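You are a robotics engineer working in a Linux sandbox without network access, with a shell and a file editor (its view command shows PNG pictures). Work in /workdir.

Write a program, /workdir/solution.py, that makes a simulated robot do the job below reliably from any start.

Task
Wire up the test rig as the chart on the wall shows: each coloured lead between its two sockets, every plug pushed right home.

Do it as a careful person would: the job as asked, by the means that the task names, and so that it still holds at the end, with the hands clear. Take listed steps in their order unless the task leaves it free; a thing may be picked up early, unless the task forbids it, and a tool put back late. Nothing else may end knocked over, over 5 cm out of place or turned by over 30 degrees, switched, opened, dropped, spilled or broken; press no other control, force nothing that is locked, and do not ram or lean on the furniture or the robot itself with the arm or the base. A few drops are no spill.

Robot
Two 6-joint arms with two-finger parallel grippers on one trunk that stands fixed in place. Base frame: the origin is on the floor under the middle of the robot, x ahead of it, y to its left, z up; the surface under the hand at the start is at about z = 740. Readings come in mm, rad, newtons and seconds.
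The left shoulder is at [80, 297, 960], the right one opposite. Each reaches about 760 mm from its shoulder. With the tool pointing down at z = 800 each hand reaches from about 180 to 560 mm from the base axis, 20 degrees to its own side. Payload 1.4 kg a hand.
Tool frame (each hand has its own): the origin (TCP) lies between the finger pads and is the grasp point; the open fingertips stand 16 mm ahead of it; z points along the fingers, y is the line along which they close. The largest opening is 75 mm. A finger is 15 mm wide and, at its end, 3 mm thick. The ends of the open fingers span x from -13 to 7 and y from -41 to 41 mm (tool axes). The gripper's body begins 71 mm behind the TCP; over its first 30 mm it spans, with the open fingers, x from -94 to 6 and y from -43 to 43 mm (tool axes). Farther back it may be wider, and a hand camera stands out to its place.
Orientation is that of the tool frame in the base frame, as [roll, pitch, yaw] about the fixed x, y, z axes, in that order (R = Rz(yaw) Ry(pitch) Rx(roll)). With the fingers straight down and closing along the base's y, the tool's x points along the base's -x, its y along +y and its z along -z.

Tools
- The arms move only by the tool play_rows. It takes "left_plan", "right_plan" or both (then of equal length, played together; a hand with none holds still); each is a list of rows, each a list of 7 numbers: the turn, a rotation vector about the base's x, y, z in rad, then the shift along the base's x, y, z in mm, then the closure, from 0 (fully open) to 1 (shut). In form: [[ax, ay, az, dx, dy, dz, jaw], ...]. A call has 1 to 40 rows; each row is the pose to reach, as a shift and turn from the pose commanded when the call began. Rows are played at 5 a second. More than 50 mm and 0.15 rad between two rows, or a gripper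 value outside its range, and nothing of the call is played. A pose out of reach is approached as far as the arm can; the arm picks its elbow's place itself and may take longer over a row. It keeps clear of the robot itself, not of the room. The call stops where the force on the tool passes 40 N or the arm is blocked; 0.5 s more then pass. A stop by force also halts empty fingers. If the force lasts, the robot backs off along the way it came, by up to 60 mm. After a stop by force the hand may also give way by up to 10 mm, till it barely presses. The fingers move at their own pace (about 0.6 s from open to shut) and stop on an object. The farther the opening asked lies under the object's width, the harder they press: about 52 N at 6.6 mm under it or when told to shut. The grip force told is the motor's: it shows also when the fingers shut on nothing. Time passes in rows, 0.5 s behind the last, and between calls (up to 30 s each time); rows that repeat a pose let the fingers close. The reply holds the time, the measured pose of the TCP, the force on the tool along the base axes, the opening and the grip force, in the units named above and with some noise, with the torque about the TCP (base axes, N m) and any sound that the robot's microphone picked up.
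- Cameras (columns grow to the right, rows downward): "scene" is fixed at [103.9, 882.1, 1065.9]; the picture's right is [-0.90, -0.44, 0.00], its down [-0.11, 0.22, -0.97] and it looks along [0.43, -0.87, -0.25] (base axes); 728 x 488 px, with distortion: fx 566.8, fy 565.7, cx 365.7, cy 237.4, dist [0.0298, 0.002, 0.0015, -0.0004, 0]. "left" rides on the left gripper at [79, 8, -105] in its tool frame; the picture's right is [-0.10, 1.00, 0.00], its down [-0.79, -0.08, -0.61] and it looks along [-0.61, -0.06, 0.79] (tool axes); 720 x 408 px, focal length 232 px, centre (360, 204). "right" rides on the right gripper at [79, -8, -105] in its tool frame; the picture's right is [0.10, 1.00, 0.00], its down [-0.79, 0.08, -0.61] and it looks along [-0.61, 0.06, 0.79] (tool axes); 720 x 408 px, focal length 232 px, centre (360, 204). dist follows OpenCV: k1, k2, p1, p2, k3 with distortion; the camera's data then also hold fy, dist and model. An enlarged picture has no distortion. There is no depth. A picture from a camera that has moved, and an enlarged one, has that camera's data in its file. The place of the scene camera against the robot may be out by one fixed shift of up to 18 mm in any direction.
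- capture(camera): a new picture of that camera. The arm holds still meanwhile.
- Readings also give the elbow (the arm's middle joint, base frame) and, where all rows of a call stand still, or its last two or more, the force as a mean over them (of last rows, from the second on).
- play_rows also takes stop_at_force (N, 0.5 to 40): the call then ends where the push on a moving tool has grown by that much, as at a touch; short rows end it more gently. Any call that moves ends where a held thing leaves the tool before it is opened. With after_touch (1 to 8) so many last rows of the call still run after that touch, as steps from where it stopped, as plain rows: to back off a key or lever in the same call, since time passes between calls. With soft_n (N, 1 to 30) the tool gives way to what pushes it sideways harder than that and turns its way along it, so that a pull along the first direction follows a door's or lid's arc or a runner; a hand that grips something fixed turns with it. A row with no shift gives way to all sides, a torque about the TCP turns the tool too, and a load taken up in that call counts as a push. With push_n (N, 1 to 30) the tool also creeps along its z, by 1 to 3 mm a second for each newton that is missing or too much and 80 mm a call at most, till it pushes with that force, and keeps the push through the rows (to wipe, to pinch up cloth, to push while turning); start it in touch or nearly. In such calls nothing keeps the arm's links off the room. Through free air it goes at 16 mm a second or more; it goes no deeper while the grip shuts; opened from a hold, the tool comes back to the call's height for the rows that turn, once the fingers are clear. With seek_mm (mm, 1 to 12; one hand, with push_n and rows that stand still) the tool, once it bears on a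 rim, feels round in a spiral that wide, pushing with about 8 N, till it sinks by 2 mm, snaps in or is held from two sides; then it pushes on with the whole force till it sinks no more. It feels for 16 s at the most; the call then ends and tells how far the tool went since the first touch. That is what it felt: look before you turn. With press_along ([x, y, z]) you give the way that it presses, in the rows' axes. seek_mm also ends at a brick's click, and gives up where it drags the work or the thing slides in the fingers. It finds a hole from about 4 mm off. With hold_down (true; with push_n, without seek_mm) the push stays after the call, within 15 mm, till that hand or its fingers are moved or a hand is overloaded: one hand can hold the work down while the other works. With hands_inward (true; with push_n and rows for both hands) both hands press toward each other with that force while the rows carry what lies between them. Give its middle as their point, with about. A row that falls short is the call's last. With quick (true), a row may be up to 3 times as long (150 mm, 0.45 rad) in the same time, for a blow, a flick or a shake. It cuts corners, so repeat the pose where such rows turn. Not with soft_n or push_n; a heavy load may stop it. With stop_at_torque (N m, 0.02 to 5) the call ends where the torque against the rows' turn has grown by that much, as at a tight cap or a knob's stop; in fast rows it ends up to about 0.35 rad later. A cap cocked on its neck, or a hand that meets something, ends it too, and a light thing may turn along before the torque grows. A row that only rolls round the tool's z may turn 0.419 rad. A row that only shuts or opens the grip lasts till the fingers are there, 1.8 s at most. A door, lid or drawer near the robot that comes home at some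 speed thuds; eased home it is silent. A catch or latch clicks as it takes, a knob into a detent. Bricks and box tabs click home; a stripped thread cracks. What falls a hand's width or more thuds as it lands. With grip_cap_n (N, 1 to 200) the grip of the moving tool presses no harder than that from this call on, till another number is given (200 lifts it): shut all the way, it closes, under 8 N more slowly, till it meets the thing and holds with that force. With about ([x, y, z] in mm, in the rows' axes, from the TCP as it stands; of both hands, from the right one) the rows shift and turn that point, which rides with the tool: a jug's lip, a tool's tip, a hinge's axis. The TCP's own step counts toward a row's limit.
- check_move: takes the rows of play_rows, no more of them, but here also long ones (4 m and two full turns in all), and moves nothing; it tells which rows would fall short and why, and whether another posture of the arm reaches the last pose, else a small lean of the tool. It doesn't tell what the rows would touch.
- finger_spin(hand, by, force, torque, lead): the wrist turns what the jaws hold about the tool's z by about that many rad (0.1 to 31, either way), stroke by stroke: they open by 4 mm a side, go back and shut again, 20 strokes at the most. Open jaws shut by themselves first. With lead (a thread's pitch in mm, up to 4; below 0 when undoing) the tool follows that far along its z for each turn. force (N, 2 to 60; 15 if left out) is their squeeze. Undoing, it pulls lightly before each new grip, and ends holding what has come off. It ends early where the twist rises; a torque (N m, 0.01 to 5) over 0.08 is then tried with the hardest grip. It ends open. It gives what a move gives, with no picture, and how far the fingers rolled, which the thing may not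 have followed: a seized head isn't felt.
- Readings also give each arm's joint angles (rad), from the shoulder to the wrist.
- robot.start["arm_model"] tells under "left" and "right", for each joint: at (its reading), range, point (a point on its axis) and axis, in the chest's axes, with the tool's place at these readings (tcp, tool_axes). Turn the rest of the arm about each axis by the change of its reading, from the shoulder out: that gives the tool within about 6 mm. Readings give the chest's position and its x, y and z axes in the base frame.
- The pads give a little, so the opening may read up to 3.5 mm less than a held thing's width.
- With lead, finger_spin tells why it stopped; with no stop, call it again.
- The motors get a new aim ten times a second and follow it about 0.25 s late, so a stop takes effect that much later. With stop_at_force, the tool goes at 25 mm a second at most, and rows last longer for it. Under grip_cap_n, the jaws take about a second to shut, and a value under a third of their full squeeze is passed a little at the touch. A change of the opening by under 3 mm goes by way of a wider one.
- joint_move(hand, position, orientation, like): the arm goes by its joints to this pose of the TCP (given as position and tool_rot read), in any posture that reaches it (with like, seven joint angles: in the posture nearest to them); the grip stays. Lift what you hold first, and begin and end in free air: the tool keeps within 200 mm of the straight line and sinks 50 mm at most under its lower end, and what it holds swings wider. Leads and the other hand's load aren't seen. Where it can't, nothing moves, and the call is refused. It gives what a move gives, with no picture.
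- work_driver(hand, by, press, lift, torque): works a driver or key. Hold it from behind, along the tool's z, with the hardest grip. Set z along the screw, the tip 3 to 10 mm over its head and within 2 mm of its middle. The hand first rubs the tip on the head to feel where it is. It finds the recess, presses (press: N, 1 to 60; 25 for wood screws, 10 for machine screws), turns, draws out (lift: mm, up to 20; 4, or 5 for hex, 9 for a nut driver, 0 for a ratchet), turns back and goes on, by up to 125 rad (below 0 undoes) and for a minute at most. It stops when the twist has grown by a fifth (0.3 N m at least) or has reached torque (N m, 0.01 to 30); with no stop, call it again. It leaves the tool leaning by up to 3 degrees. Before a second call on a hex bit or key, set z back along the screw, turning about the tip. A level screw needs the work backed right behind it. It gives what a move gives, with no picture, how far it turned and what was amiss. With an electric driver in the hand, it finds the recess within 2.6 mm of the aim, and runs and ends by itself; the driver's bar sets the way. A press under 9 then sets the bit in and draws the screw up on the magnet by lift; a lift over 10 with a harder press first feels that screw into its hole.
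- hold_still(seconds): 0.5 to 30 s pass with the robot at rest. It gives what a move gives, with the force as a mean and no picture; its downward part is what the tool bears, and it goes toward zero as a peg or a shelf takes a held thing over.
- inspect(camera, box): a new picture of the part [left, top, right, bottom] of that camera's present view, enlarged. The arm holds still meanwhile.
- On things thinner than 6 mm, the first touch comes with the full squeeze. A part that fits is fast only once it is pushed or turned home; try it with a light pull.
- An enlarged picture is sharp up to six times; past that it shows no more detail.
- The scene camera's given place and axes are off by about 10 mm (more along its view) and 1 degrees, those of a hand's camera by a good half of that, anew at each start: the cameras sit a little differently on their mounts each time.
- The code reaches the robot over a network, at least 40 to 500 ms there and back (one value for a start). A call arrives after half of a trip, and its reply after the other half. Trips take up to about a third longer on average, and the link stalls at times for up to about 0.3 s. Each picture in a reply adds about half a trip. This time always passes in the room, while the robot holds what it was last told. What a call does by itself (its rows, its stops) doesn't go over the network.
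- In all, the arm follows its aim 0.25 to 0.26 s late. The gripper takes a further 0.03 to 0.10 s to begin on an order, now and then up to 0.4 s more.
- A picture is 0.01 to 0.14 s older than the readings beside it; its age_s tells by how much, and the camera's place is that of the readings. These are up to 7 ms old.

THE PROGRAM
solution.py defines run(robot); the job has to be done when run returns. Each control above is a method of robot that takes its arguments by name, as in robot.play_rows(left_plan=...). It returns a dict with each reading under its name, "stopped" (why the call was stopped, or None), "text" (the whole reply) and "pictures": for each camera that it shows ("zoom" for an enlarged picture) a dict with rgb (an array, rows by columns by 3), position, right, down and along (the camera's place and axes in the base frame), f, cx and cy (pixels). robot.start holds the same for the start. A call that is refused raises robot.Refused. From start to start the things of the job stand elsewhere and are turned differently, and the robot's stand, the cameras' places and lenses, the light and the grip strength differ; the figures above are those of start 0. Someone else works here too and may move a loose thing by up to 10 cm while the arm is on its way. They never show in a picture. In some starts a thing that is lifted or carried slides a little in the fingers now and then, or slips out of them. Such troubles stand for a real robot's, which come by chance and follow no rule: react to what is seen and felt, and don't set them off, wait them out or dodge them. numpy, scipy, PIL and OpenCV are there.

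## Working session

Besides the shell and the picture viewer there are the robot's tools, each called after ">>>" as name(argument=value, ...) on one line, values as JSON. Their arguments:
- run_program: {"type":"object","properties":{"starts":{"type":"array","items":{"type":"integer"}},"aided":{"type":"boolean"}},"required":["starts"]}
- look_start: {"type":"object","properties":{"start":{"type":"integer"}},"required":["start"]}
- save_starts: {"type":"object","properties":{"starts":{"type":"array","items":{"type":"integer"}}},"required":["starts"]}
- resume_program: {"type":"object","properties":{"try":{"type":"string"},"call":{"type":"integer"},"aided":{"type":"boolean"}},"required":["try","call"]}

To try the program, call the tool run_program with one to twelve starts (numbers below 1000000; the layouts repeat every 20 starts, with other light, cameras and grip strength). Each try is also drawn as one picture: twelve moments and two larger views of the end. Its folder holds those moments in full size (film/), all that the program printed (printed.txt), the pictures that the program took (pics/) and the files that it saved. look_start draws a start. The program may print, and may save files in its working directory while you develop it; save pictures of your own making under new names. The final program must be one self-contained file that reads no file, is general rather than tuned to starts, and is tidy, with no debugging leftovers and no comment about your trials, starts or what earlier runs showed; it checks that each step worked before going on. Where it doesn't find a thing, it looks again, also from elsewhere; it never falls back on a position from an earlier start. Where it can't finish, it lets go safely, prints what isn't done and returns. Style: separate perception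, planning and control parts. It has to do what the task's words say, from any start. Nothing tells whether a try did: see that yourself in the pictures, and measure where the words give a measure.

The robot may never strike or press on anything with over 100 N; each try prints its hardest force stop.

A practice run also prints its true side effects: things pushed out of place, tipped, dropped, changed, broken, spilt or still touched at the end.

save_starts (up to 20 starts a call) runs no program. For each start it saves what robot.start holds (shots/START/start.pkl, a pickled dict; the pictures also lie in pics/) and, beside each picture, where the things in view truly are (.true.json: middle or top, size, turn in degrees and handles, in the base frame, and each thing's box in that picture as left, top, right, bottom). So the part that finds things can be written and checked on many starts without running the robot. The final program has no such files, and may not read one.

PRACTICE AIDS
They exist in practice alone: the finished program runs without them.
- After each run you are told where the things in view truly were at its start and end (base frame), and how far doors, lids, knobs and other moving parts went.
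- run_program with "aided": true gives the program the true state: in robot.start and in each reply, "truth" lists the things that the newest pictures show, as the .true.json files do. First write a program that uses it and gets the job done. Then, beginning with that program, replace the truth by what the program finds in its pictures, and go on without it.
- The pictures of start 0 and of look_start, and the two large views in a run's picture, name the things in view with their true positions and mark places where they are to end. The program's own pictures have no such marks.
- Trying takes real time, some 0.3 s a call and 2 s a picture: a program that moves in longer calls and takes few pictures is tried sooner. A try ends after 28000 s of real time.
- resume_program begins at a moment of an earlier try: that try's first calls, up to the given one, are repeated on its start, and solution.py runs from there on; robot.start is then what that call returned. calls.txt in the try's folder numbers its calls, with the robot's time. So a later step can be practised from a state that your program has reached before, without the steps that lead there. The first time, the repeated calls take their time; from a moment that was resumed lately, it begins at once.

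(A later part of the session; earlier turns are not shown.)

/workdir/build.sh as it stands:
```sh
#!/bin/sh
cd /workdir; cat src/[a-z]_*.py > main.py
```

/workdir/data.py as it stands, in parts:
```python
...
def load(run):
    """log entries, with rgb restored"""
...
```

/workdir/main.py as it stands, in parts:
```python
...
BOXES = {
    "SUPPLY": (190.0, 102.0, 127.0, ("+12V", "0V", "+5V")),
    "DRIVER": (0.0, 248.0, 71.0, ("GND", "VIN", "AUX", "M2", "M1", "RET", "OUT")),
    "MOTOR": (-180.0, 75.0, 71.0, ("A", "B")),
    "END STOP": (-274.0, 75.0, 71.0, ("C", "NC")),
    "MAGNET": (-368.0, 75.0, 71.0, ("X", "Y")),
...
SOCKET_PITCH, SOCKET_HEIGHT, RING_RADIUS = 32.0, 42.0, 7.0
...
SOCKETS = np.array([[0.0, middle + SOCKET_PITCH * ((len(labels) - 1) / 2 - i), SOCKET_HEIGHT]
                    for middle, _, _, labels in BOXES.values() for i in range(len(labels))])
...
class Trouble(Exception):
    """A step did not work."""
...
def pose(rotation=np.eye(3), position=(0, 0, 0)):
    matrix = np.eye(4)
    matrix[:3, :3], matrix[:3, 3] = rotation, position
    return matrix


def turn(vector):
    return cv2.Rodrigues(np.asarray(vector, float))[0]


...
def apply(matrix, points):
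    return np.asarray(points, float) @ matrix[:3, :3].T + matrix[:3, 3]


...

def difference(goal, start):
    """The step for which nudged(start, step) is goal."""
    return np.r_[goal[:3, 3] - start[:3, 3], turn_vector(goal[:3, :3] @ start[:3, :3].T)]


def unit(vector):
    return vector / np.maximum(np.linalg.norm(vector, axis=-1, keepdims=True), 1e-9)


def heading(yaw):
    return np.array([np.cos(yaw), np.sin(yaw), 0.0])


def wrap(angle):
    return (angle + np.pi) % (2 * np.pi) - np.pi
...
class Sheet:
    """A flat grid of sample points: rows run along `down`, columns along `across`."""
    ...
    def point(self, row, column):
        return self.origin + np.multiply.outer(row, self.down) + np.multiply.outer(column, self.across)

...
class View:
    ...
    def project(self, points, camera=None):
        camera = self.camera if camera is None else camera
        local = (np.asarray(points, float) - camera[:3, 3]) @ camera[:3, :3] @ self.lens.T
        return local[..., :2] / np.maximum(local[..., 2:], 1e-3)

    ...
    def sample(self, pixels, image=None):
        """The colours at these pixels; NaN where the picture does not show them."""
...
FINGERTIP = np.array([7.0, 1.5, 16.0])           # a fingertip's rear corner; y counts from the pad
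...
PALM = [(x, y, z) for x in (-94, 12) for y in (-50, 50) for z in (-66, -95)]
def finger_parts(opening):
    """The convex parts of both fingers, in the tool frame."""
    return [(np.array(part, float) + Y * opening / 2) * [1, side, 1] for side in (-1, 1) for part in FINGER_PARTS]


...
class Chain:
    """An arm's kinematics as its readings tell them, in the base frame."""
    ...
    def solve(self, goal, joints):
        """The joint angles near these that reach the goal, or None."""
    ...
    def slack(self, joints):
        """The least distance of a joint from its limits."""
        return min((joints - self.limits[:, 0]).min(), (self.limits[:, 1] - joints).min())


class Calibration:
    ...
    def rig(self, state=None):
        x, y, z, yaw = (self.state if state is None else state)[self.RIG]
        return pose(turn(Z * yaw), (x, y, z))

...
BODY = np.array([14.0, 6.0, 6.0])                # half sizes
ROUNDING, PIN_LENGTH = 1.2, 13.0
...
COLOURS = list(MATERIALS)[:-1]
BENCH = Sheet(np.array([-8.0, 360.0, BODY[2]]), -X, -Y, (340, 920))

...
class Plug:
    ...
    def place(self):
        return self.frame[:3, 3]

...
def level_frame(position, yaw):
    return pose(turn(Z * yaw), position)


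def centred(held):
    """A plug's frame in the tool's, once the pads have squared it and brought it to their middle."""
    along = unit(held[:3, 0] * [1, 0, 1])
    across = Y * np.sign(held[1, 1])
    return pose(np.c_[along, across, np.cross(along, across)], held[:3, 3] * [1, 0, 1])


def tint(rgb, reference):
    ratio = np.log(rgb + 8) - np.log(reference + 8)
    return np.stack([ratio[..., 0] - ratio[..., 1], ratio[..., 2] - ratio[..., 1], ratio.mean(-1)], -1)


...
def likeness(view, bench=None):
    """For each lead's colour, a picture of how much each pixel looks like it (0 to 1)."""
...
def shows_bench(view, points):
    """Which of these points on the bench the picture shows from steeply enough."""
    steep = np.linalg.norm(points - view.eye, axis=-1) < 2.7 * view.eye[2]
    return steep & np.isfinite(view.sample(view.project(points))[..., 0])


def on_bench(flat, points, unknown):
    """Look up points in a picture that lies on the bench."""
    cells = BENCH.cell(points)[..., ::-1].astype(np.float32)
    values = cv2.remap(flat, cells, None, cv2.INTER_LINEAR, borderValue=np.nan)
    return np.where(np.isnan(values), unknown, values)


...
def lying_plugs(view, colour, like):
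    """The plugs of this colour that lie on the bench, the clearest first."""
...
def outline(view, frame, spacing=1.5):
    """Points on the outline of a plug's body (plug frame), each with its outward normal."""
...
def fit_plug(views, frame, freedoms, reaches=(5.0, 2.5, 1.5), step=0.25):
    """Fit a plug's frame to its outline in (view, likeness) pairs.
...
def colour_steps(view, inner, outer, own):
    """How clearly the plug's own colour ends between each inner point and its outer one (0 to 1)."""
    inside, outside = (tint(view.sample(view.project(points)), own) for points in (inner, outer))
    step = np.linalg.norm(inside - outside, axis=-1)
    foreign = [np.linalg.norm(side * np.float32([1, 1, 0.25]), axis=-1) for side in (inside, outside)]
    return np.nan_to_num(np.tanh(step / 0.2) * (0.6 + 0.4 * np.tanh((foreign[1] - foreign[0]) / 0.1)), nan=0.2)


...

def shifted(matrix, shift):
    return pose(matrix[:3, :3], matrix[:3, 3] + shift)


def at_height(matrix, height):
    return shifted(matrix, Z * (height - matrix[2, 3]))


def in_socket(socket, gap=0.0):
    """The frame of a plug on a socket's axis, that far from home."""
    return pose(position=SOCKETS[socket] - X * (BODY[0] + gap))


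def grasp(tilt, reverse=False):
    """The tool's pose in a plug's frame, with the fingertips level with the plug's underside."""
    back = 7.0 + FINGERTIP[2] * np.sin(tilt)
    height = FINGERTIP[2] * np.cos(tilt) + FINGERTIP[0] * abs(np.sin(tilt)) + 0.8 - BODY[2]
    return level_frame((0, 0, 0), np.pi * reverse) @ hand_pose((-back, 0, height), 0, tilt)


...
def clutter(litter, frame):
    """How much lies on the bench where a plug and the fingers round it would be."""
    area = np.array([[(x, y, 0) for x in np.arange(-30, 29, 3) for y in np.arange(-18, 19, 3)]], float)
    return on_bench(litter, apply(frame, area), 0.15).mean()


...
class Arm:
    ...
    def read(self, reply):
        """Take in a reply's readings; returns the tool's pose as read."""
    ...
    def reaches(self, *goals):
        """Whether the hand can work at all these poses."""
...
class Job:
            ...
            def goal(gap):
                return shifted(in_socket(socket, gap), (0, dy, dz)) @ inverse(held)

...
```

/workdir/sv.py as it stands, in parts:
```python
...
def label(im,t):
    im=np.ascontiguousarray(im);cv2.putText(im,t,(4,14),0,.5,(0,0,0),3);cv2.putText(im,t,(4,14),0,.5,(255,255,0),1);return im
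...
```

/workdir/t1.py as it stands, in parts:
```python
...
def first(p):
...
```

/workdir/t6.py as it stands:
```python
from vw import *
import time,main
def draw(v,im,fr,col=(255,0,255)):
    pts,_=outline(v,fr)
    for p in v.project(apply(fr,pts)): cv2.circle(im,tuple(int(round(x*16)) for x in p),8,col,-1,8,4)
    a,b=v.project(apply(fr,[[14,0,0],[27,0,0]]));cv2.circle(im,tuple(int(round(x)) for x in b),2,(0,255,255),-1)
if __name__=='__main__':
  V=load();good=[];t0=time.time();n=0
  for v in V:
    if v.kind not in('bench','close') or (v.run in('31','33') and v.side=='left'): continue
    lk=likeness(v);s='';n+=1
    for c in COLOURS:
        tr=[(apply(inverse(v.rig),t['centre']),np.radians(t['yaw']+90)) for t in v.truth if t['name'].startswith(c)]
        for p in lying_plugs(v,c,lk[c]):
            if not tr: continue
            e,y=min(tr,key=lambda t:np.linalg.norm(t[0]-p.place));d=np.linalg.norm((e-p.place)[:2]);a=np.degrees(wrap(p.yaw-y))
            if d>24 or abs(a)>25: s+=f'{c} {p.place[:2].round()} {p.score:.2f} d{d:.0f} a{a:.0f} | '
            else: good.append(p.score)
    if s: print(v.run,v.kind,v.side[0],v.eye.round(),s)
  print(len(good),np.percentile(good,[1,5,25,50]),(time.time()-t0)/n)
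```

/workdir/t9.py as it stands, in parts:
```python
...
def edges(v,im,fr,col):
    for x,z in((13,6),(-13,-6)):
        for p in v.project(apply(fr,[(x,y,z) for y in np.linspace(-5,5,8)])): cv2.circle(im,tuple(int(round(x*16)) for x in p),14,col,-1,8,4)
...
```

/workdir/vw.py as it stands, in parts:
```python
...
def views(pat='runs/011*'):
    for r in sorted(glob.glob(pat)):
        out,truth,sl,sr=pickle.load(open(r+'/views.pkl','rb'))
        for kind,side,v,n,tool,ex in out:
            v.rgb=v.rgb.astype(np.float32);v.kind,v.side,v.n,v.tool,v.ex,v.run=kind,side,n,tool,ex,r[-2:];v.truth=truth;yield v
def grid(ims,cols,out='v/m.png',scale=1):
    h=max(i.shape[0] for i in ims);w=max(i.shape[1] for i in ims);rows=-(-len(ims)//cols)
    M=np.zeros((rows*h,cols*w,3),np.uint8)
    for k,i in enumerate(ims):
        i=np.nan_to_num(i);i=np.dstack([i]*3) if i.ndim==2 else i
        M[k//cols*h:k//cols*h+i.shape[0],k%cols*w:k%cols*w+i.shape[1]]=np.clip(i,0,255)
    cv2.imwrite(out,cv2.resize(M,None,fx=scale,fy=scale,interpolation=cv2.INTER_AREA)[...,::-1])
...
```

View /workdir/start0/pics/000_scene.png

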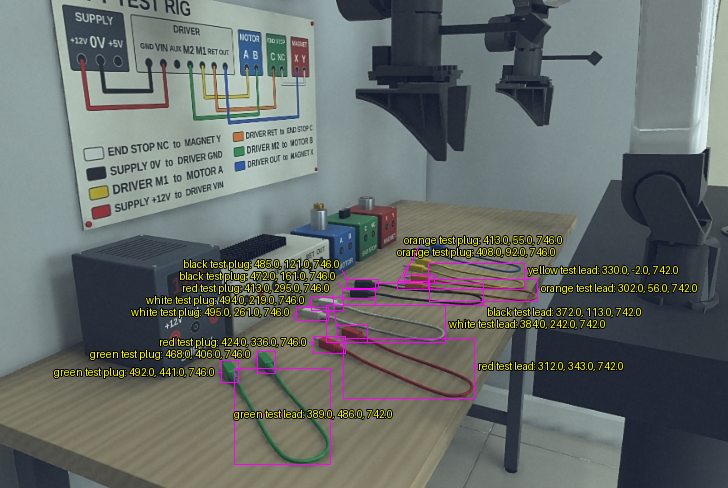

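View /workdir/runs/012_start0/film.png

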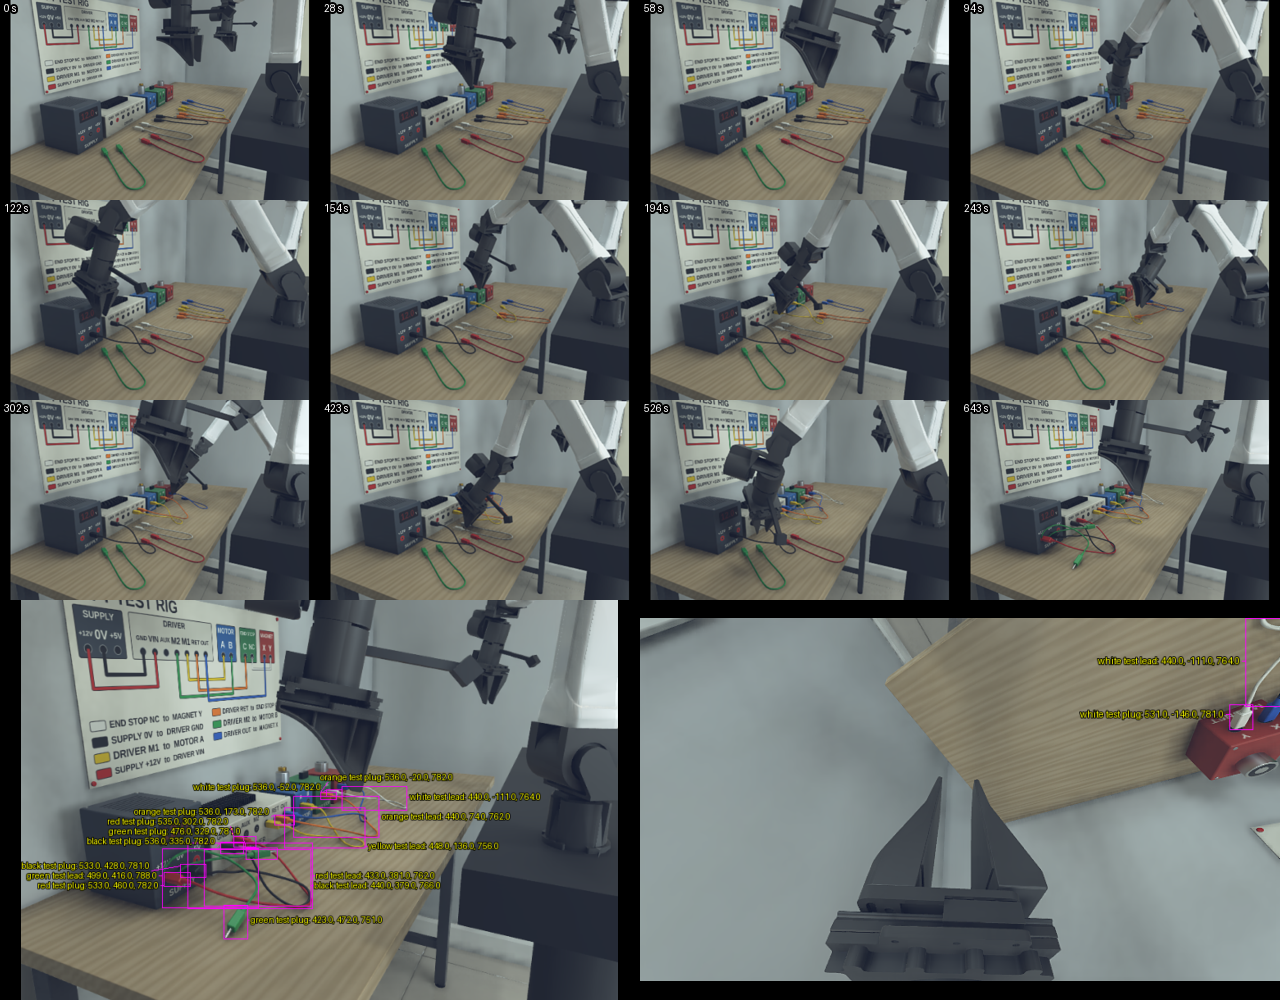

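```bash
cd /workdir; cat runs/012_start0/printed.txt | cut -c1-220 | tail -30; ls runs/012_start0/film; ls shots | head -30; python3 sv.py 012_start0 2 1 17-28; cat vw.py
```

```text
the left arm was stopped on its way
no arm can take the green plug
no arm can take the green plug
no arm can take the green plug
no arm can take the green plug
no arm can take the green plug
no arm can take the green plug
no arm can take the green plug
no arm can take the green plug
00_0s.png
01_28s.png
02_58s.png
03_94s.png
04_122s.png
05_154s.png
06_194s.png
07_243s.png
08_302s.png
09_423s.png
10_526s.png
11_643s.png
0
1
10
11
12
13
14
15
16
17
18
19
2
3
4
5
6
7
8
9
import pickle,glob,cv2,numpy as np
from main import *
def views(pat='runs/011*'):
    for r in sorted(glob.glob(pat)):
        out,truth,sl,sr=pickle.load(open(r+'/views.pkl','rb'))
        for kind,side,v,n,tool,ex in out:
            v.rgb=v.rgb.astype(np.float32);v.kind,v.side,v.n,v.tool,v.ex,v.run=kind,side,n,tool,ex,r[-2:];v.truth=truth;yield v
def grid(ims,cols,out='v/m.png',scale=1):
    h=max(i.shape[0] for i in ims);w=max(i.shape[1] for i in ims);rows=-(-len(ims)//cols)
    M=np.zeros((rows*h,cols*w,3),np.uint8)
    for k,i in enumerate(ims):
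        i=np.nan_to_num(i);i=np.dstack([i]*3) if i.ndim==2 else i
        M[k//cols*h:k//cols*h+i.shape[0],k%cols*w:k%cols*w+i.shape[1]]=np.clip(i,0,255)
    cv2.imwrite(out,cv2.resize(M,None,fx=scale,fy=scale,interpolation=cv2.INTER_AREA)[...,::-1])
def load(f='views11.pkl'):
    V=pickle.load(open(f,'rb'))
    for v in V: v.rgb=v.rgb.astype(np.float32)
    return V
```

View /workdir/v/m.png

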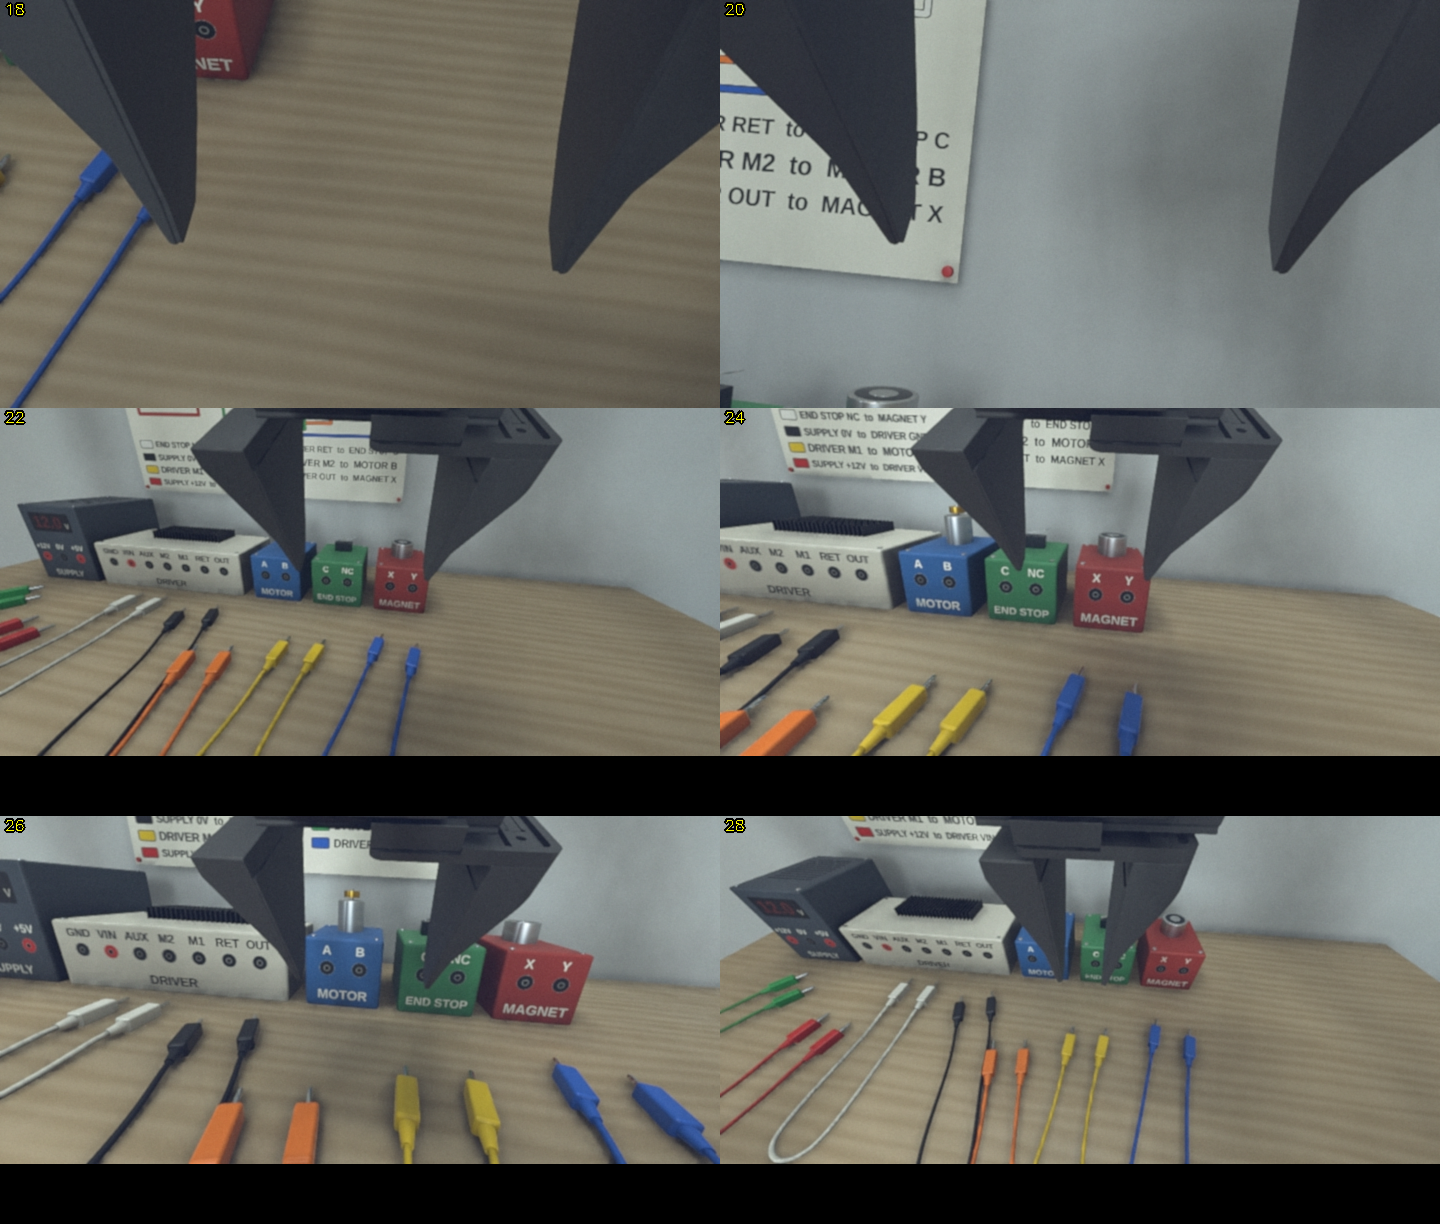

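```bash
cd /workdir; cat data.py | head -40; ls shots/0 shots/0/pics; python3 - <<'E'
import json,glob
t=json.load(open(glob.glob('shots/0/pics/*scene.true.json')[0]))
print(type(t),len(t));print(str(t)[:900])
E
```

```text
import pickle,glob,cv2,os,numpy as np
def load(run):
    """log entries, with rgb restored"""
    log=pickle.load(open(run+'/log.pkl','rb'))
    files=sorted(glob.glob(run+'/pics/*.png'),key=lambda f:int(os.path.basename(f).split('_')[0]))
    k=3;last={};out=[]
    for e in log:
        last={**last,**{a:b for a,b in e['r'].items() if a!='pictures'}};e['last']=last
        for c,p in e['r']['pictures'].items():
            if e['n']==0: f=f'{run}/pics/000_{c}.png'
            else: f=files[k];k+=1;assert c in f,(c,f)
            p['file']=f;p['cam']=e['kw'].get('camera',c);p['n']=e['n'];p['last']=last;p['kind']=c;out.append(p)
    return log,out
def rgb(p):
    p['rgb']=cv2.imread(p['file'])[:,:,::-1].copy();return p
shots/0:
pics
start.pkl

shots/0/pics:
000_left.json
000_left.png
000_left.true.json
000_right.json
000_right.png
000_right.true.json
000_scene.json
000_scene.png
000_scene.true.json
<class 'dict'> 2
{'time_s': 0.0, 'things': [{'name': 'green test lead', 'centre': [389.0, 486.0, 742.0], 'corners': [[343.0, 539.0, 742.0], [322.0, 517.0, 742.0], [447.0, 420.0, 746.0], [471.0, 455.0, 746.0]], 'top_z': 746.0, 'box': [234, 368, 330, 464]}, {'name': 'green test plug', 'centre': [492.0, 441.0, 746.0], 'size': [12.0, 12.0, 52.0], 'yaw': -125.0, 'tilt': 90, 'foot_top_z': [740.0, 752.0], 'box': [221, 360, 238, 382]}, {'name': 'green test plug', 'centre': [468.0, 406.0, 746.0], 'size': [12.0, 12.0, 52.0], 'yaw': -125.0, 'tilt': 90, 'foot_top_z': [740.0, 752.0], 'box': [257, 351, 275, 373]}, {'name': 'red test lead', 'centre': [312.0, 343.0, 742.0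], 'corners': [[251.0, 377.0, 742.0], [238.0, 348.0, 742.0], [389.0, 302.0, 746.0], [400.0, 342.0, 746.0]], 'top_z': 746.0, 'box': [343, 338, 474, 398]}, {'name': 'red test plug', 'centre': [424.0, 336.0, 746.0], 'size': [12.0, 12.0, 52.0], 'yaw': -104.
```

```bash
cd /workdir; cat > lay.py <<'E'
import json,glob,numpy as np,pickle
def things(s):
    T=[]
    for f in glob.glob(f'shots/{s}/pics/*.true.json'):
        for t in json.load(open(f))['things']:
            if not any(t['name']==u['name'] and t['centre']==u['centre'] for u in T): T.append(t)
    return T
if __name__=='__main__':
  print(set(t['name'] for s in range(20) for t in things(s)))
  for s in range(20):
    T=things(s);c=json.load(open(f'shots/{s}/pics/000_scene.json'))
    print(s,np.round(c['position']),[(t['name'][:6],[int(v) for v in t['centre'][:2]],t.get('yaw')) for t in T if 'plug' not in t['name'] and 'lead' not in t['name']][:3],sum('plug' in t['name'] for t in T))
E
python3 lay.py | cut -c1-230; cat an7.py | head -30
```

```text
{'green test plug', 'orange test lead', 'black test plug', 'yellow test lead', 'white test lead', 'red test lead', 'green test lead', 'red test plug', 'white test plug', 'orange test plug', 'black test lead'}
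0 [ 104.  882. 1066.] [] 10
1 [ 362.  827. 1395.] [] 10
2 [ 257. -495. 1663.] [] 10
3 [ 103.  759. 1142.] [] 10
4 [  80. -385. 1678.] [] 10
5 [ 297.  680. 1559.] [] 10
6 [  54.  912. 1153.] [] 10
7 [ 343.  786. 1475.] [] 10
8 [  53.  800. 1089.] [] 10
9 [-229. 1564. 2282.] [] 10
10 [ 245.  840. 1146.] [] 10
11 [  72. 1031. 1543.] [] 10
12 [ 262.  888. 1087.] [] 10
13 [  10.  781. 1088.] [] 10
14 [  91.  878. 1118.] [] 10
15 [ 292.  856. 1159.] [] 10
16 [ 137.  787. 1094.] [] 10
17 [  41. -639. 1085.] [] 10
18 [ 309.  150. 1793.] [] 10
19 [ 226.  906. 1097.] [] 10
from main import *
import pickle
np.set_printoptions(precision=2,suppress=True,linewidth=200)
st=pickle.load(open('shots/0/start.pkl','rb'))
ch=Chain(st,'left')
for x,y,z,yaw in ((520,0,794,0),(520,-40,794,0),(520,-70,794,0),(520,-90,794,0),(460,-100,758,0),(460,-100,855,0),(400,-120,758,0),(400,-140,855,0),(300,0,758,0),(300,250,758,0),(260,300,758,0),(260,100,758,0),(520,460,794,0),(450,300,758,80),(450,300,758,-80),(250,480,960,0)):
    q=ch.solve(hand_pose((x,y,z),np.radians(yaw),np.radians(40)),ch.home);print(x,y,z,yaw,q,None if q is None else round(ch.slack(q),2))
```

```bash
cd /workdir; cat > an8.py <<'E'
from main import *
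import pickle
np.set_printoptions(precision=2,suppress=True,linewidth=200)
st=pickle.load(open('shots/0/start.pkl','rb'))
ch=Chain(st,'left');print(ch.limits.T)
def ok(*gs):
    q=ch.home
    for g in gs:
        q=ch.solve(g,q)
        if q is None or ch.slack(q)<.08 or q[2]<.8: return False
    return True
for face in (480,520,555):
  for tilt in (40,32):
    out=[]
    for roll in (0,10,20,30,40,-20):
        ys=[]
        for y in range(-400,700,10):
            t=pose(turn(X*np.radians(-roll)),(face-14,y,782))@grasp(np.radians(tilt))
            if ok(shifted(t,10*X),at_height(shifted(t,-30*X),855)): ys.append(y)
        out.append((roll,min(ys),max(ys)) if ys else None)
    print(face,tilt,out)
for x in (330,380,430,480):
    out=[]
    for yaw in (-60,-40,-20,0,20,40,60):
        ys=[]
        for y in range(-500,700,20):
            t=level_frame((x,y,746),np.radians(yaw))@grasp(np.radians(40))
            if ok(t,at_height(t,855)): ys.append(y)
        out.append((yaw,min(ys),max(ys)) if ys else None)
    print(x,out)
E
python3 an8.py
```

```text
[[-2.58 -1.54  0.03 -1.54  0.03 -2.06]
 [ 3.02  2.06  3.05  1.54  3.11  2.06]]
480 40 [(0, -130, 690), (10, -170, 690), (20, -210, 660), (30, -240, 620), (40, -280, 590), (-20, -60, 690)]
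480 32 [(0, -110, 690), (10, -150, 660), (20, -190, 630), (30, -230, 590), (40, -260, 550), (-20, -30, 690)]
520 40 [(0, -100, 690), (10, -140, 670), (20, -180, 630), (30, -220, 600), (40, -250, 570), (-20, -30, 690)]
520 32 [(0, -70, 670), (10, -110, 630), (20, -150, 590), (30, -190, 560), (40, -230, 520), (-20, 10, 690)]
555 40 [(0, -70, 670), (10, -110, 640), (20, -150, 600), (30, -180, 570), (40, -220, 540), (-20, 0, 690)]
555 32 [(0, -40, 640), (10, -80, 600), (20, -120, 560), (30, -160, 520), (40, -190, 490), (-20, 40, 690)]
330 [(-60, -280, 460), (-40, -260, 660), (-20, -220, 680), (0, -180, 680), (20, -120, 680), (40, -60, 680), (60, 140, 680)]
380 [(-60, -240, 520), (-40, -240, 660), (-20, -200, 680), (0, -160, 680), (20, -100, 680), (40, -60, 680), (60, 80, 680)]
430 [(-60, -220, 560), (-40, -200, 620), (-20, -180, 680), (0, -140, 680), (20, -80, 680), (40, -20, 680), (60, 40, 680)]
480 [(-60, -180, 520), (-40, -180, 600), (-20, -160, 660), (0, -120, 680), (20, -60, 680), (40, 0, 680), (60, 80, 680)]
```

```bash
cd /workdir; git add -A src dev.py >/dev/null; git commit -qm "before staging" ; cat > src/g_plan.py <<'E'
# ----------------------------------------------------------------------------------------------
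# Planning: poses and holds
# ----------------------------------------------------------------------------------------------

FINGERS_DOWN = np.diag([-1.0, 1.0, -1.0])
TILTS = np.radians([40.0, 32.0, 24.0])           # the fingers lean forward, so the palm clears the boxes
IDLE_OPENING, PICK_OPENING, RELEASE_OPENING = 3.0, 24.0, 20.0
TRAVEL_HEIGHT = 115.0
PIN_TIP = X * (BODY[0] + PIN_LENGTH)
CAMERA_HOUSING = [(x, y, z) for x in (60, 105) for y in (-30, 30) for z in (-90, -130)]


def hand_pose(position, yaw, tilt):
    """A tool pose whose fingers point down, tilted forward and then turned about the vertical."""
    return pose(turn(Z * yaw) @ turn(-Y * tilt) @ FINGERS_DOWN, position)


def at_height(matrix, height):
    return shifted(matrix, Z * (height - matrix[2, 3]))


def grasp(tilt, reverse=False):
    """The tool's pose in a plug's frame, with the fingertips level with the plug's underside."""
    back = 7.0 + FINGERTIP[2] * np.sin(tilt)
    height = FINGERTIP[2] * np.cos(tilt) + FINGERTIP[0] * abs(np.sin(tilt)) + 0.8 - BODY[2]
    return level_frame((0, 0, 0), np.pi * reverse) @ hand_pose((-back, 0, height), 0, tilt)


def hand_points(opening):
    corners = [np.array(part, float) for part in finger_parts(opening) + [PALM, CAMERA_HOUSING]]
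    return np.concatenate([((2 * part + part[:, None]) / 3).reshape(-1, 3) for part in corners])


def clear_of_rig(tool, plugged=(), opening=PICK_OPENING):
    """Whether the hand keeps clear of the bench, the boxes with their knobs and these sockets' plugs."""
    x, y, z = apply(tool, hand_points(opening)).T
    hits = z < -3
    for middle, width, top, _ in BOXES.values():
        hits |= (np.abs(y - middle) < width / 2 + 5) & (((x > -5) & (z < top + 5)) | ((x > 10) & (z < 110)))
    for socket in plugged:
        hits |= (x > -30) & (np.abs(y - SOCKETS[socket, 1]) < 7) & (np.abs(z - SOCKET_HEIGHT) < 7)
    return not hits.any()


def within_reach(arm, goal):
    """The goal, moved toward the arm's own side and away from its shoulder as far as need be."""
    for shift in sorted(itertools.product(range(0, 121, 30), range(0, 400, 20)), key=np.linalg.norm):
        moved = shifted(goal, [shift[0], shift[1] * arm.outward, 0])
        if arm.reaches(moved) and clear_of_rig(moved):
            return moved
    raise Trouble(f"the {arm.side} arm does not get near {goal[:3, 3].round()}")


def can_pick(arm, frame, hold, plugged):
    tool = frame @ hold
    return clear_of_rig(tool, plugged) and arm.reaches(tool, at_height(tool, TRAVEL_HEIGHT))


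def seat_for(arm, socket, hold, plugged):
    """The frame in which an arm can push a plug home, or None. Rolling the plug lengthens its reach."""
    for spare, roll in itertools.product((25.0, 0.0), np.radians([0, 10, 20, 30])):
        seat = in_socket(socket, 0.0, -arm.outward * roll)
        tool = seat @ hold
        beyond = shifted(tool, -spare * arm.outward * Y)
        if (clear_of_rig(tool, set(plugged) - {socket}, RELEASE_OPENING)
                and arm.reaches(shifted(beyond, 10 * X), at_height(shifted(beyond, -30 * X), TRAVEL_HEIGHT))):
            return seat
    return None


def strain(arm, place):
    """How far an arm has to reach across, to prefer the nearer arm."""
    return max(0.0, 100.0 - arm.outward * apply(arm.calibration.rig(), place)[1])


# ----------------------------------------------------------------------------------------------
# Planning: errands
# ----------------------------------------------------------------------------------------------

LOOP_MARGIN = 25.0                               # a plug has to lie this far beside a finished lead


@dataclass
class Errand:
    """An arm takes a plug with a hold and brings it to a socket, or else to a spot on the bench."""
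    arm: object
    hold: np.ndarray
    socket: int = None
    spot: np.ndarray = None


def clearance(y, loops):
    """How far this y lies beside the loops that hang between these pairs of sockets."""
    gaps = [np.maximum(SOCKETS[pair, 1].min() - y, y - SOCKETS[pair, 1].max()) for pair in loops]
    return np.min(gaps + [np.full(np.shape(y), np.inf)], axis=0)


def direct_errand(arms, frame, socket, plugged):
    """How one arm can bring a plug to the socket, or None."""
    for hold in map(grasp, TILTS):
        able = [arm for arm in arms
                if can_pick(arm, frame, hold, plugged) and seat_for(arm, socket, hold, plugged) is not None]
        if able:
            arm = min(able, key=lambda arm: strain(arm, frame[:3, 3]) + strain(arm, SOCKETS[socket]))
            return Errand(arm, hold, socket)
    return None


def laying_errand(arms, plug, y, loops, bench, plugged, serves=lambda spot: True):
    """How an arm can lay a plug down on a free spot near this y that serves the purpose, or None."""
    spots = np.array([level_frame((x, y + aside, BODY[2]), yaw) for x in np.arange(-80, -201, -20)
                      for aside in np.arange(-300, 301, 10) for yaw in np.radians([0, -25, 25, -50, 50, -90, 90])])
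    xs, ys, yaws = spots[:, 0, 3], spots[:, 1, 3], np.arctan2(spots[:, 1, 0], spots[:, 0, 0])
    trailing = np.clip((ys - plug.place[1]) / 400, -0.5, 0.5)
    costs = (500 * bench.clutter(spots) + 40 * np.abs(yaws - trailing) + np.abs(ys - y) + 0.3 * np.abs(xs + 100)
             + 10 * np.clip(LOOP_MARGIN + 6 - clearance(ys, loops), 0, 30))
    takes = [(arm, grasp(tilt, reverse)) for reverse in (False, True) for tilt in np.radians([40, 25, 10])
             for arm in sorted(arms, key=lambda arm: strain(arm, plug.place) + strain(arm, Y * y))
             if can_pick(arm, plug.frame, grasp(tilt, reverse), plugged)]
    second_best = None
    for arm, hold in takes[:3]:
        overreach = np.array([max(0.0, strain(arm, spot[:3, 3]) - 220) for spot in spots])
        for spot in spots[np.argsort(costs + 3 * overreach)[:250]]:
            if can_pick(arm, spot, hold, plugged):
                if serves(spot):
                    return Errand(arm, hold, spot=spot)
                second_best = second_best or Errand(arm, hold, spot=spot)
    return second_best


def socket_errand(arms, plug, socket, loops, bench, plugged):
    """The next errand on a plug's way to its socket, or None."""
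    def direct(frame):
        return direct_errand(arms, frame, socket, plugged)

    return direct(plug.frame) or laying_errand(arms, plug, SOCKETS[socket, 1], loops, bench, plugged, direct)


# ----------------------------------------------------------------------------------------------
# Planning: the order of the leads
# ----------------------------------------------------------------------------------------------

class Schedule:
    """An order of work in which no finished lead comes to hang over plugs that are still to be taken.

    Leads that would be in the way are laid aside first. Only the places along the bench count here.
    """

    BERTHS = np.arange(-520.0, 296.0, 5.0)       # where the middle of a lead may be laid
    PLUGS = np.array([-18.0, 18.0])              # its plugs then lie to either side
    PICK_REACH, PUSH_REACH = 115.0, 170.0        # how far an arm works beyond the robot's middle

    def __init__(self, wiring, lying, robot_y):
        """lying: the plugs' ys for each lead that is left to do."""
        self.wiring, self.lying, self.robot_y = wiring, lying, robot_y
        self.finished = [colour for colour in wiring if colour not in lying]
        self.shade = {colour: clearance(self.BERTHS, [pair]) < LOOP_MARGIN + self.PLUGS[1] + 3
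                      for colour, pair in wiring.items()}
        self.cost = np.inf
        for order in itertools.permutations(lying):
            self.consider(order)

    def drag(self, start, end):
        """The cost of carrying a plug so far that it drags the other one after it."""
        return np.abs(end - start) / 1000 + (np.maximum(np.abs(end - start) - 180, 0) / 80) ** 2

    def one_arm(self, start, end, reach):
        start, end = start - self.robot_y, end - self.robot_y
        return ((start > -self.PICK_REACH) & (end > -reach)) | ((start < self.PICK_REACH) & (end < reach))

    def wiring_cost(self, colour, y, shaded):
        """A hand-over by way of the bench costs more where finished leads hang over it."""
        ends = SOCKETS[self.wiring[colour], 1]
        room = (~shaded & (np.abs(self.BERTHS - self.robot_y) < self.PICK_REACH)).any()
        return (np.minimum(*(self.drag(y, end) for end in ends))
                + sum(~self.one_arm(y, end, self.PUSH_REACH) for end in ends) * (1.2 if room else 5.0))

    def consider(self, order):
        """Play an order through, and keep it if it is the best so far."""
        shades = np.cumsum([np.zeros(len(self.BERTHS))] + [self.shade[c] for c in self.finished + list(order)], 0)
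        shaded = dict(zip(order, shades[len(self.finished):] > 0))
        ys, cost, moves = dict(self.lying), 0.0, {}
        for i, colour in enumerate(order):
            for other in order[i + 1:]:
                if clearance(ys[other], [self.wiring[colour]]).min() >= LOOP_MARGIN:
                    continue
                start = np.mean(ys[other])
                neighbours = np.concatenate([ys[c] for c in order[i:] if c != other])
                barred = (shaded[other] | ~self.one_arm(start, self.BERTHS, self.PICK_REACH)
                          | (np.abs(self.BERTHS - neighbours[:, None]) < self.PLUGS[1] + 30).any(0))
                costs = np.where(barred, np.inf, 2 + self.drag(start, self.BERTHS))
                best = np.argmin(costs + self.wiring_cost(other, self.BERTHS, shaded[other]))
                cost += min(costs[best], 12.0)
                if costs[best] < 12:
                    ys[other] = self.BERTHS[best] + self.PLUGS
                    moves.setdefault(colour, {})[other] = self.BERTHS[best]
            cost += self.wiring_cost(colour, np.mean(ys[colour]), shaded[colour])
            if cost >= self.cost:
                return
        self.cost, self.order, self.moves = cost, order, moves
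E
python3 - <<'E'
import re
p='/workdir/src/a_base.py';s=open(p).read()
s=s.replace('''def difference(goal, start):''','''def shifted(matrix, shift):
    return pose(matrix[:3, :3], matrix[:3, 3] + shift)


def difference(goal, start):''')
s=s.replace('''def heading(yaw):
    return np.array([np.cos(yaw), np.sin(yaw), 0.0])


''','')
open(p,'w').write(s)
p='/workdir/src/d_plugs.py';s=open(p).read()
s=s.replace('''def centred(held):''','''def in_socket(socket, gap=0.0, roll=0.0):
    """The frame of a plug on a socket's axis, that far from home."""
    return pose(turn(X * roll), SOCKETS[socket] - X * (BODY[0] + gap))


def centred(held):''')
s=s.replace("BENCH = Sheet(np.array([-8.0, 360.0, BODY[2]]), -X, -Y, (340, 920))","BENCH = Sheet(np.array([-8.0, 420.0, BODY[2]]), -X, -Y, (340, 1040))")
open(p,'w').write(s)
E
./build.sh; cat > t10.py <<'E'
from main import *
import time
rng=np.random.default_rng(1)
W=dict(red=[0,4],black=[1,3],green=[6,11],yellow=[7,10],orange=[8,12],blue=[9,14],white=[13,15])
C=dict(green=185,red=78,white=0,black=-97,orange=-165,yellow=-240,blue=-320)
for Y0 in (75,75,110,140,160,180,200,240,240):
    L={c:y+rng.normal()*12+np.array([-19,19]) for c,y in C.items()}
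    t=time.time();S=Schedule(W,L,-Y0)
    print(Y0,'%.1fs cost %.1f'%(time.time()-t,S.cost),' '.join((str({k:int(v) for k,v in S.moves[c].items()}) if c in S.moves else '')+c for c in S.order))
E
python3 t10.py
```

```text
75 2.7s cost 10.1 {'green': 270}red black {'yellow': -430}orange blue white green yellow
75 2.8s cost 9.9 {'green': 270}red black {'yellow': -430}orange blue white green yellow
110 2.7s cost 9.8 {'green': 270}red black {'yellow': -430}orange blue white yellow green
140 3.0s cost 12.7 {'green': 270}red {'blue': -430}white black {'orange': 15}yellow orange green blue
160 3.2s cost 12.7 {'white': -40, 'green': 270}red black {'blue': -430}white {'orange': 15}yellow orange green blue
180 3.2s cost 11.2 {'yellow': -430, 'blue': -500}white {'green': 0}red black orange green yellow blue
200 2.9s cost 11.8 {'yellow': -430, 'blue': -500}white {'green': -5}red black orange green yellow blue
240 3.0s cost 10.2 {'green': 270}red {'blue': -430}white black {'orange': 15}yellow orange green blue
240 2.8s cost 10.1 {'green': 270}red {'blue': -430}white black {'orange': 15}yellow orange green bluebash: git: command not found
bash: git: command not found
```

```bash
cd /workdir; mkdir -p bak; cp -r src bak/src1; cat > src/f_held.py <<'E'
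def plug_contrast(view, like, frame):
    """How much more the picture has of a plug's colour inside the body's outline than outside."""
    points, normals = outline(view, frame, 3.0)
    inner, outer = (view.sample(view.project(apply(frame, points + way * normals)), like) for way in (-2, 2))
    return np.nan_to_num(inner - outer, nan=0.3).mean()


def plug_in_space(views, flat):
    """A plug's frame from (view, likeness) pairs, since its cable may hold it off the bench.

    flat: where the first view shows it if it lies flat. Also returns the share of its outline found.
    """
    flat, _ = fit_plug(views[:1], flat, (5, 5, 1e-3, 1e-3, 1e-3, 0.2))
    ray = flat[:3, 3] - views[0][0].eye
    guesses = [(shifted(flat, ray * lift / ray[2]) @ pose(turn(Y * pitch)), 0.002 * lift + 0.1 * abs(pitch))
               for lift in np.arange(0, 48, 1.5) for pitch in np.radians(np.arange(-40, 41, 8))
               if lift > BODY[0] * abs(np.sin(pitch)) - 1]
    frame, _ = max(guesses, key=lambda guess: sum(plug_contrast(*pair, guess[0]) for pair in views) - guess[1])
    frame, share = fit_plug(views, frame, (3, 3, 2, 0.2, 0.1, 0.15), reaches=(3.0, 2.0, 1.5))
    along = frame[:3, 0]
    across = unit(np.cross(Z, along))
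    place = np.maximum(frame[:3, 3], [-np.inf, -np.inf, BODY[2] + BODY[0] * abs(along[2])])
    return pose(np.c_[along, across, np.cross(along, across)], place), share


class Bench:
    """What lies on the bench, as far as the pictures have shown it."""

    def __init__(self):
        self.litter = np.full(BENCH.shape, np.nan, np.float32)
        self.lying = {colour: [] for colour in COLOURS}

    def note(self, view, wanted):
        """Take in a picture. wanted: for each colour, how many of its plugs lie about."""
        likes, points = likeness(view), BENCH.point(*np.indices(BENCH.shape))
        seen = view.sample(view.project(points), sum(likes.values()))
        self.litter = np.where(shows_bench(view, points), seen > 0.6, self.litter).astype(np.float32)

        def whole(plug):
            return shows_bench(view, apply(plug.frame, np.outer((-24, 0, 18), X))).all()

        for colour, count in wanted.items():
            found, known = lying_plugs(view, colour, likes[colour]), self.lying[colour]
            ranked = sorted([plug for plug in found if whole(plug)] + [plug for plug in known if not whole(plug)],
                            key=lambda plug: -plug.score - 0.1 * (plug in found))
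            kept = []
            for plug in ranked + [plug for plug in found if not whole(plug)]:
                if all(np.linalg.norm((plug.place - other.place)[:2]) > 20 for other in kept):
                    kept.append(plug)
            self.lying[colour] = kept[:count]

    def forget(self, plug):
        self.lying[plug.colour] = [other for other in self.lying[plug.colour]
                                   if np.linalg.norm((plug.place - other.place)[:2]) > 15]

    def clutter(self, frames):
        """For each frame, how much lies where a plug and the fingers round it would be."""
        area = np.array([(x, y, 0, 1) for x in np.arange(-30, 29, 3) for y in np.arange(-18, 19, 3)], float)
        return on_bench(self.litter, (frames @ area.T).transpose(0, 2, 1)[..., :3], 0.15).mean(1)


def colour_steps(view, inner, outer, own):
    """How clearly the plug's own colour ends between each inner point and its outer one (0 to 1)."""
    inside, outside = (tint(view.sample(view.project(points)), own) for points in (inner, outer))
    step = np.linalg.norm(inside - outside, axis=-1)
    foreign = [np.linalg.norm(side * np.float32([1, 1, 0.25]), axis=-1) for side in (inside, outside)]
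    return np.nan_to_num(np.tanh(step / 0.2) * (0.6 + 0.4 * np.tanh((foreign[1] - foreign[0]) / 0.1)), nan=0.2)


def own_colour(view, frame, profile):
    """A plug's colour, from lines across it at these (x, z) of its frame."""
    points = [[(x, y, z) for x, z in profile for y in np.linspace(-4, 4, 9)]]
    return np.nanmedian(view.sample(view.project(apply(frame, points)))[0], axis=0)


def held_plug(views, held):
    """Find how a plug sits between the fingers, from pictures before unlike backgrounds (tool frame).

    Goes by its front upper and its rear edges. Returns its frame and how clearly they show (0 to 1).
    """
    lifts = np.arange(-10, 10.1, 0.2)

    def edge(x, z, ys):
        points = np.array([[(x, y, z + lift) for y in ys] for lift in lifts])
        inner, outer = (apply(held, points + Z * way * np.sign(z)) for way in (-0.5, 0.5))
        return np.mean([colour_steps(view, inner, outer, own_colour(view, held, ((-14, 4), (-14, -2), (-8, 6))))
                        for view in views], axis=0)

    front = np.sort(edge(BODY[0] - 1, BODY[2], np.linspace(-4, 4, 12)), axis=1)[:, :9].mean(1)
    corners = [edge(1 - BODY[0], -BODY[2], side * np.linspace(3, 4.6, 4)).mean(1) for side in (-1, 1)]
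    rear = 0.6 * np.max(corners, axis=0) + 0.4 * np.min(corners, axis=0)
    front, rear = (ndimage.gaussian_filter1d(profile, 1.5) for profile in (front, rear))
    unlikely = 0.04 * (np.abs(lifts[:, None]) + np.abs(lifts) + np.abs(lifts[:, None] - lifts))
    i, k = np.unravel_index((front[:, None] + rear - unlikely).argmax(), unlikely.shape)
    pitch = np.arctan2(lifts[i] - lifts[k], 2 * BODY[0] - 2)
    return held @ pose(turn(-Y * pitch), Z * (lifts[i] + lifts[k]) / 2), min(front[i], rear[k])


def seated_plug(view, socket):
    """How far a socket's plug is from home, its roll, and how clearly its outline shows (0 to 1)."""
    gaps, rolls = np.arange(-2.0, 13.0, 0.25), np.radians(np.arange(-45, 45, 5))
    own = own_colour(view, in_socket(socket), ((-12, 5), (-8, 5), (-4, 5), (0, 5)))
    scores = []
    for roll in rolls:
        frame = in_socket(socket, 0.0, roll)
        points, normals = outline(view, frame, 0.7)
        inner, outer = (apply(frame, points + way * normals) - gaps[:, None, None] * X for way in (-0.6, 0.6))
        steps = colour_steps(view, inner, outer, own)
        parts = normals[:, 0] > 0.3, normals[:, 0] < -0.3, np.abs(normals[:, 0]) <= 0.3
        scores.append(np.mean([steps[:, part].mean(1) for part in parts if part.any()], axis=0))
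    k, i = np.unravel_index(np.argmax(scores), np.shape(scores))
    return gaps[i], rolls[k], scores[k][i]


E
./build.sh; cat > t11.py <<'E'
from sv import *
from t6 import draw
ims=[]
for run in sys.argv[1:]:
  for e in load(run):
    if ('gap_at' in e['stack'] or 'inspect' in e['stack']) and e['zoom']:
        v=view(e);im=v.rgb.copy();s=e['info']['socket'];gap,roll,q=seated_plug(v,s);f0=in_socket(s,gap,roll);c=v.project(f0[:3,3]).astype(int)
        draw(v,im,f0)
        ims.append(label(im[max(c[1]-110,0):c[1]+100,max(c[0]-85,0):c[0]+85][::-1,::-1],'%d g%.1f r%.0f q%.2f'%(e['n'],gap,np.degrees(roll),q)))
grid(ims[:48],8,'v/b.png',1)
E
grep -n "def draw" -A8 t6.py; python3 t11.py 012_start0 012_start3
```

```text
3:def draw(v,im,fr,col=(255,0,255)):
4-    pts,_=outline(v,fr)
5-    for p in v.project(apply(fr,pts)): cv2.circle(im,tuple(int(round(x*16)) for x in p),8,col,-1,8,4)
6-    a,b=v.project(apply(fr,[[14,0,0],[27,0,0]]));cv2.circle(im,tuple(int(round(x)) for x in b),2,(0,255,255),-1)
7-if __name__=='__main__':
8-  V=load();good=[];t0=time.time();n=0
9-  for v in V:
10-    if v.kind not in('bench','close') or (v.run in('31','33') and v.side=='left'): continue
11-    lk=likeness(v);s='';n+=1
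```

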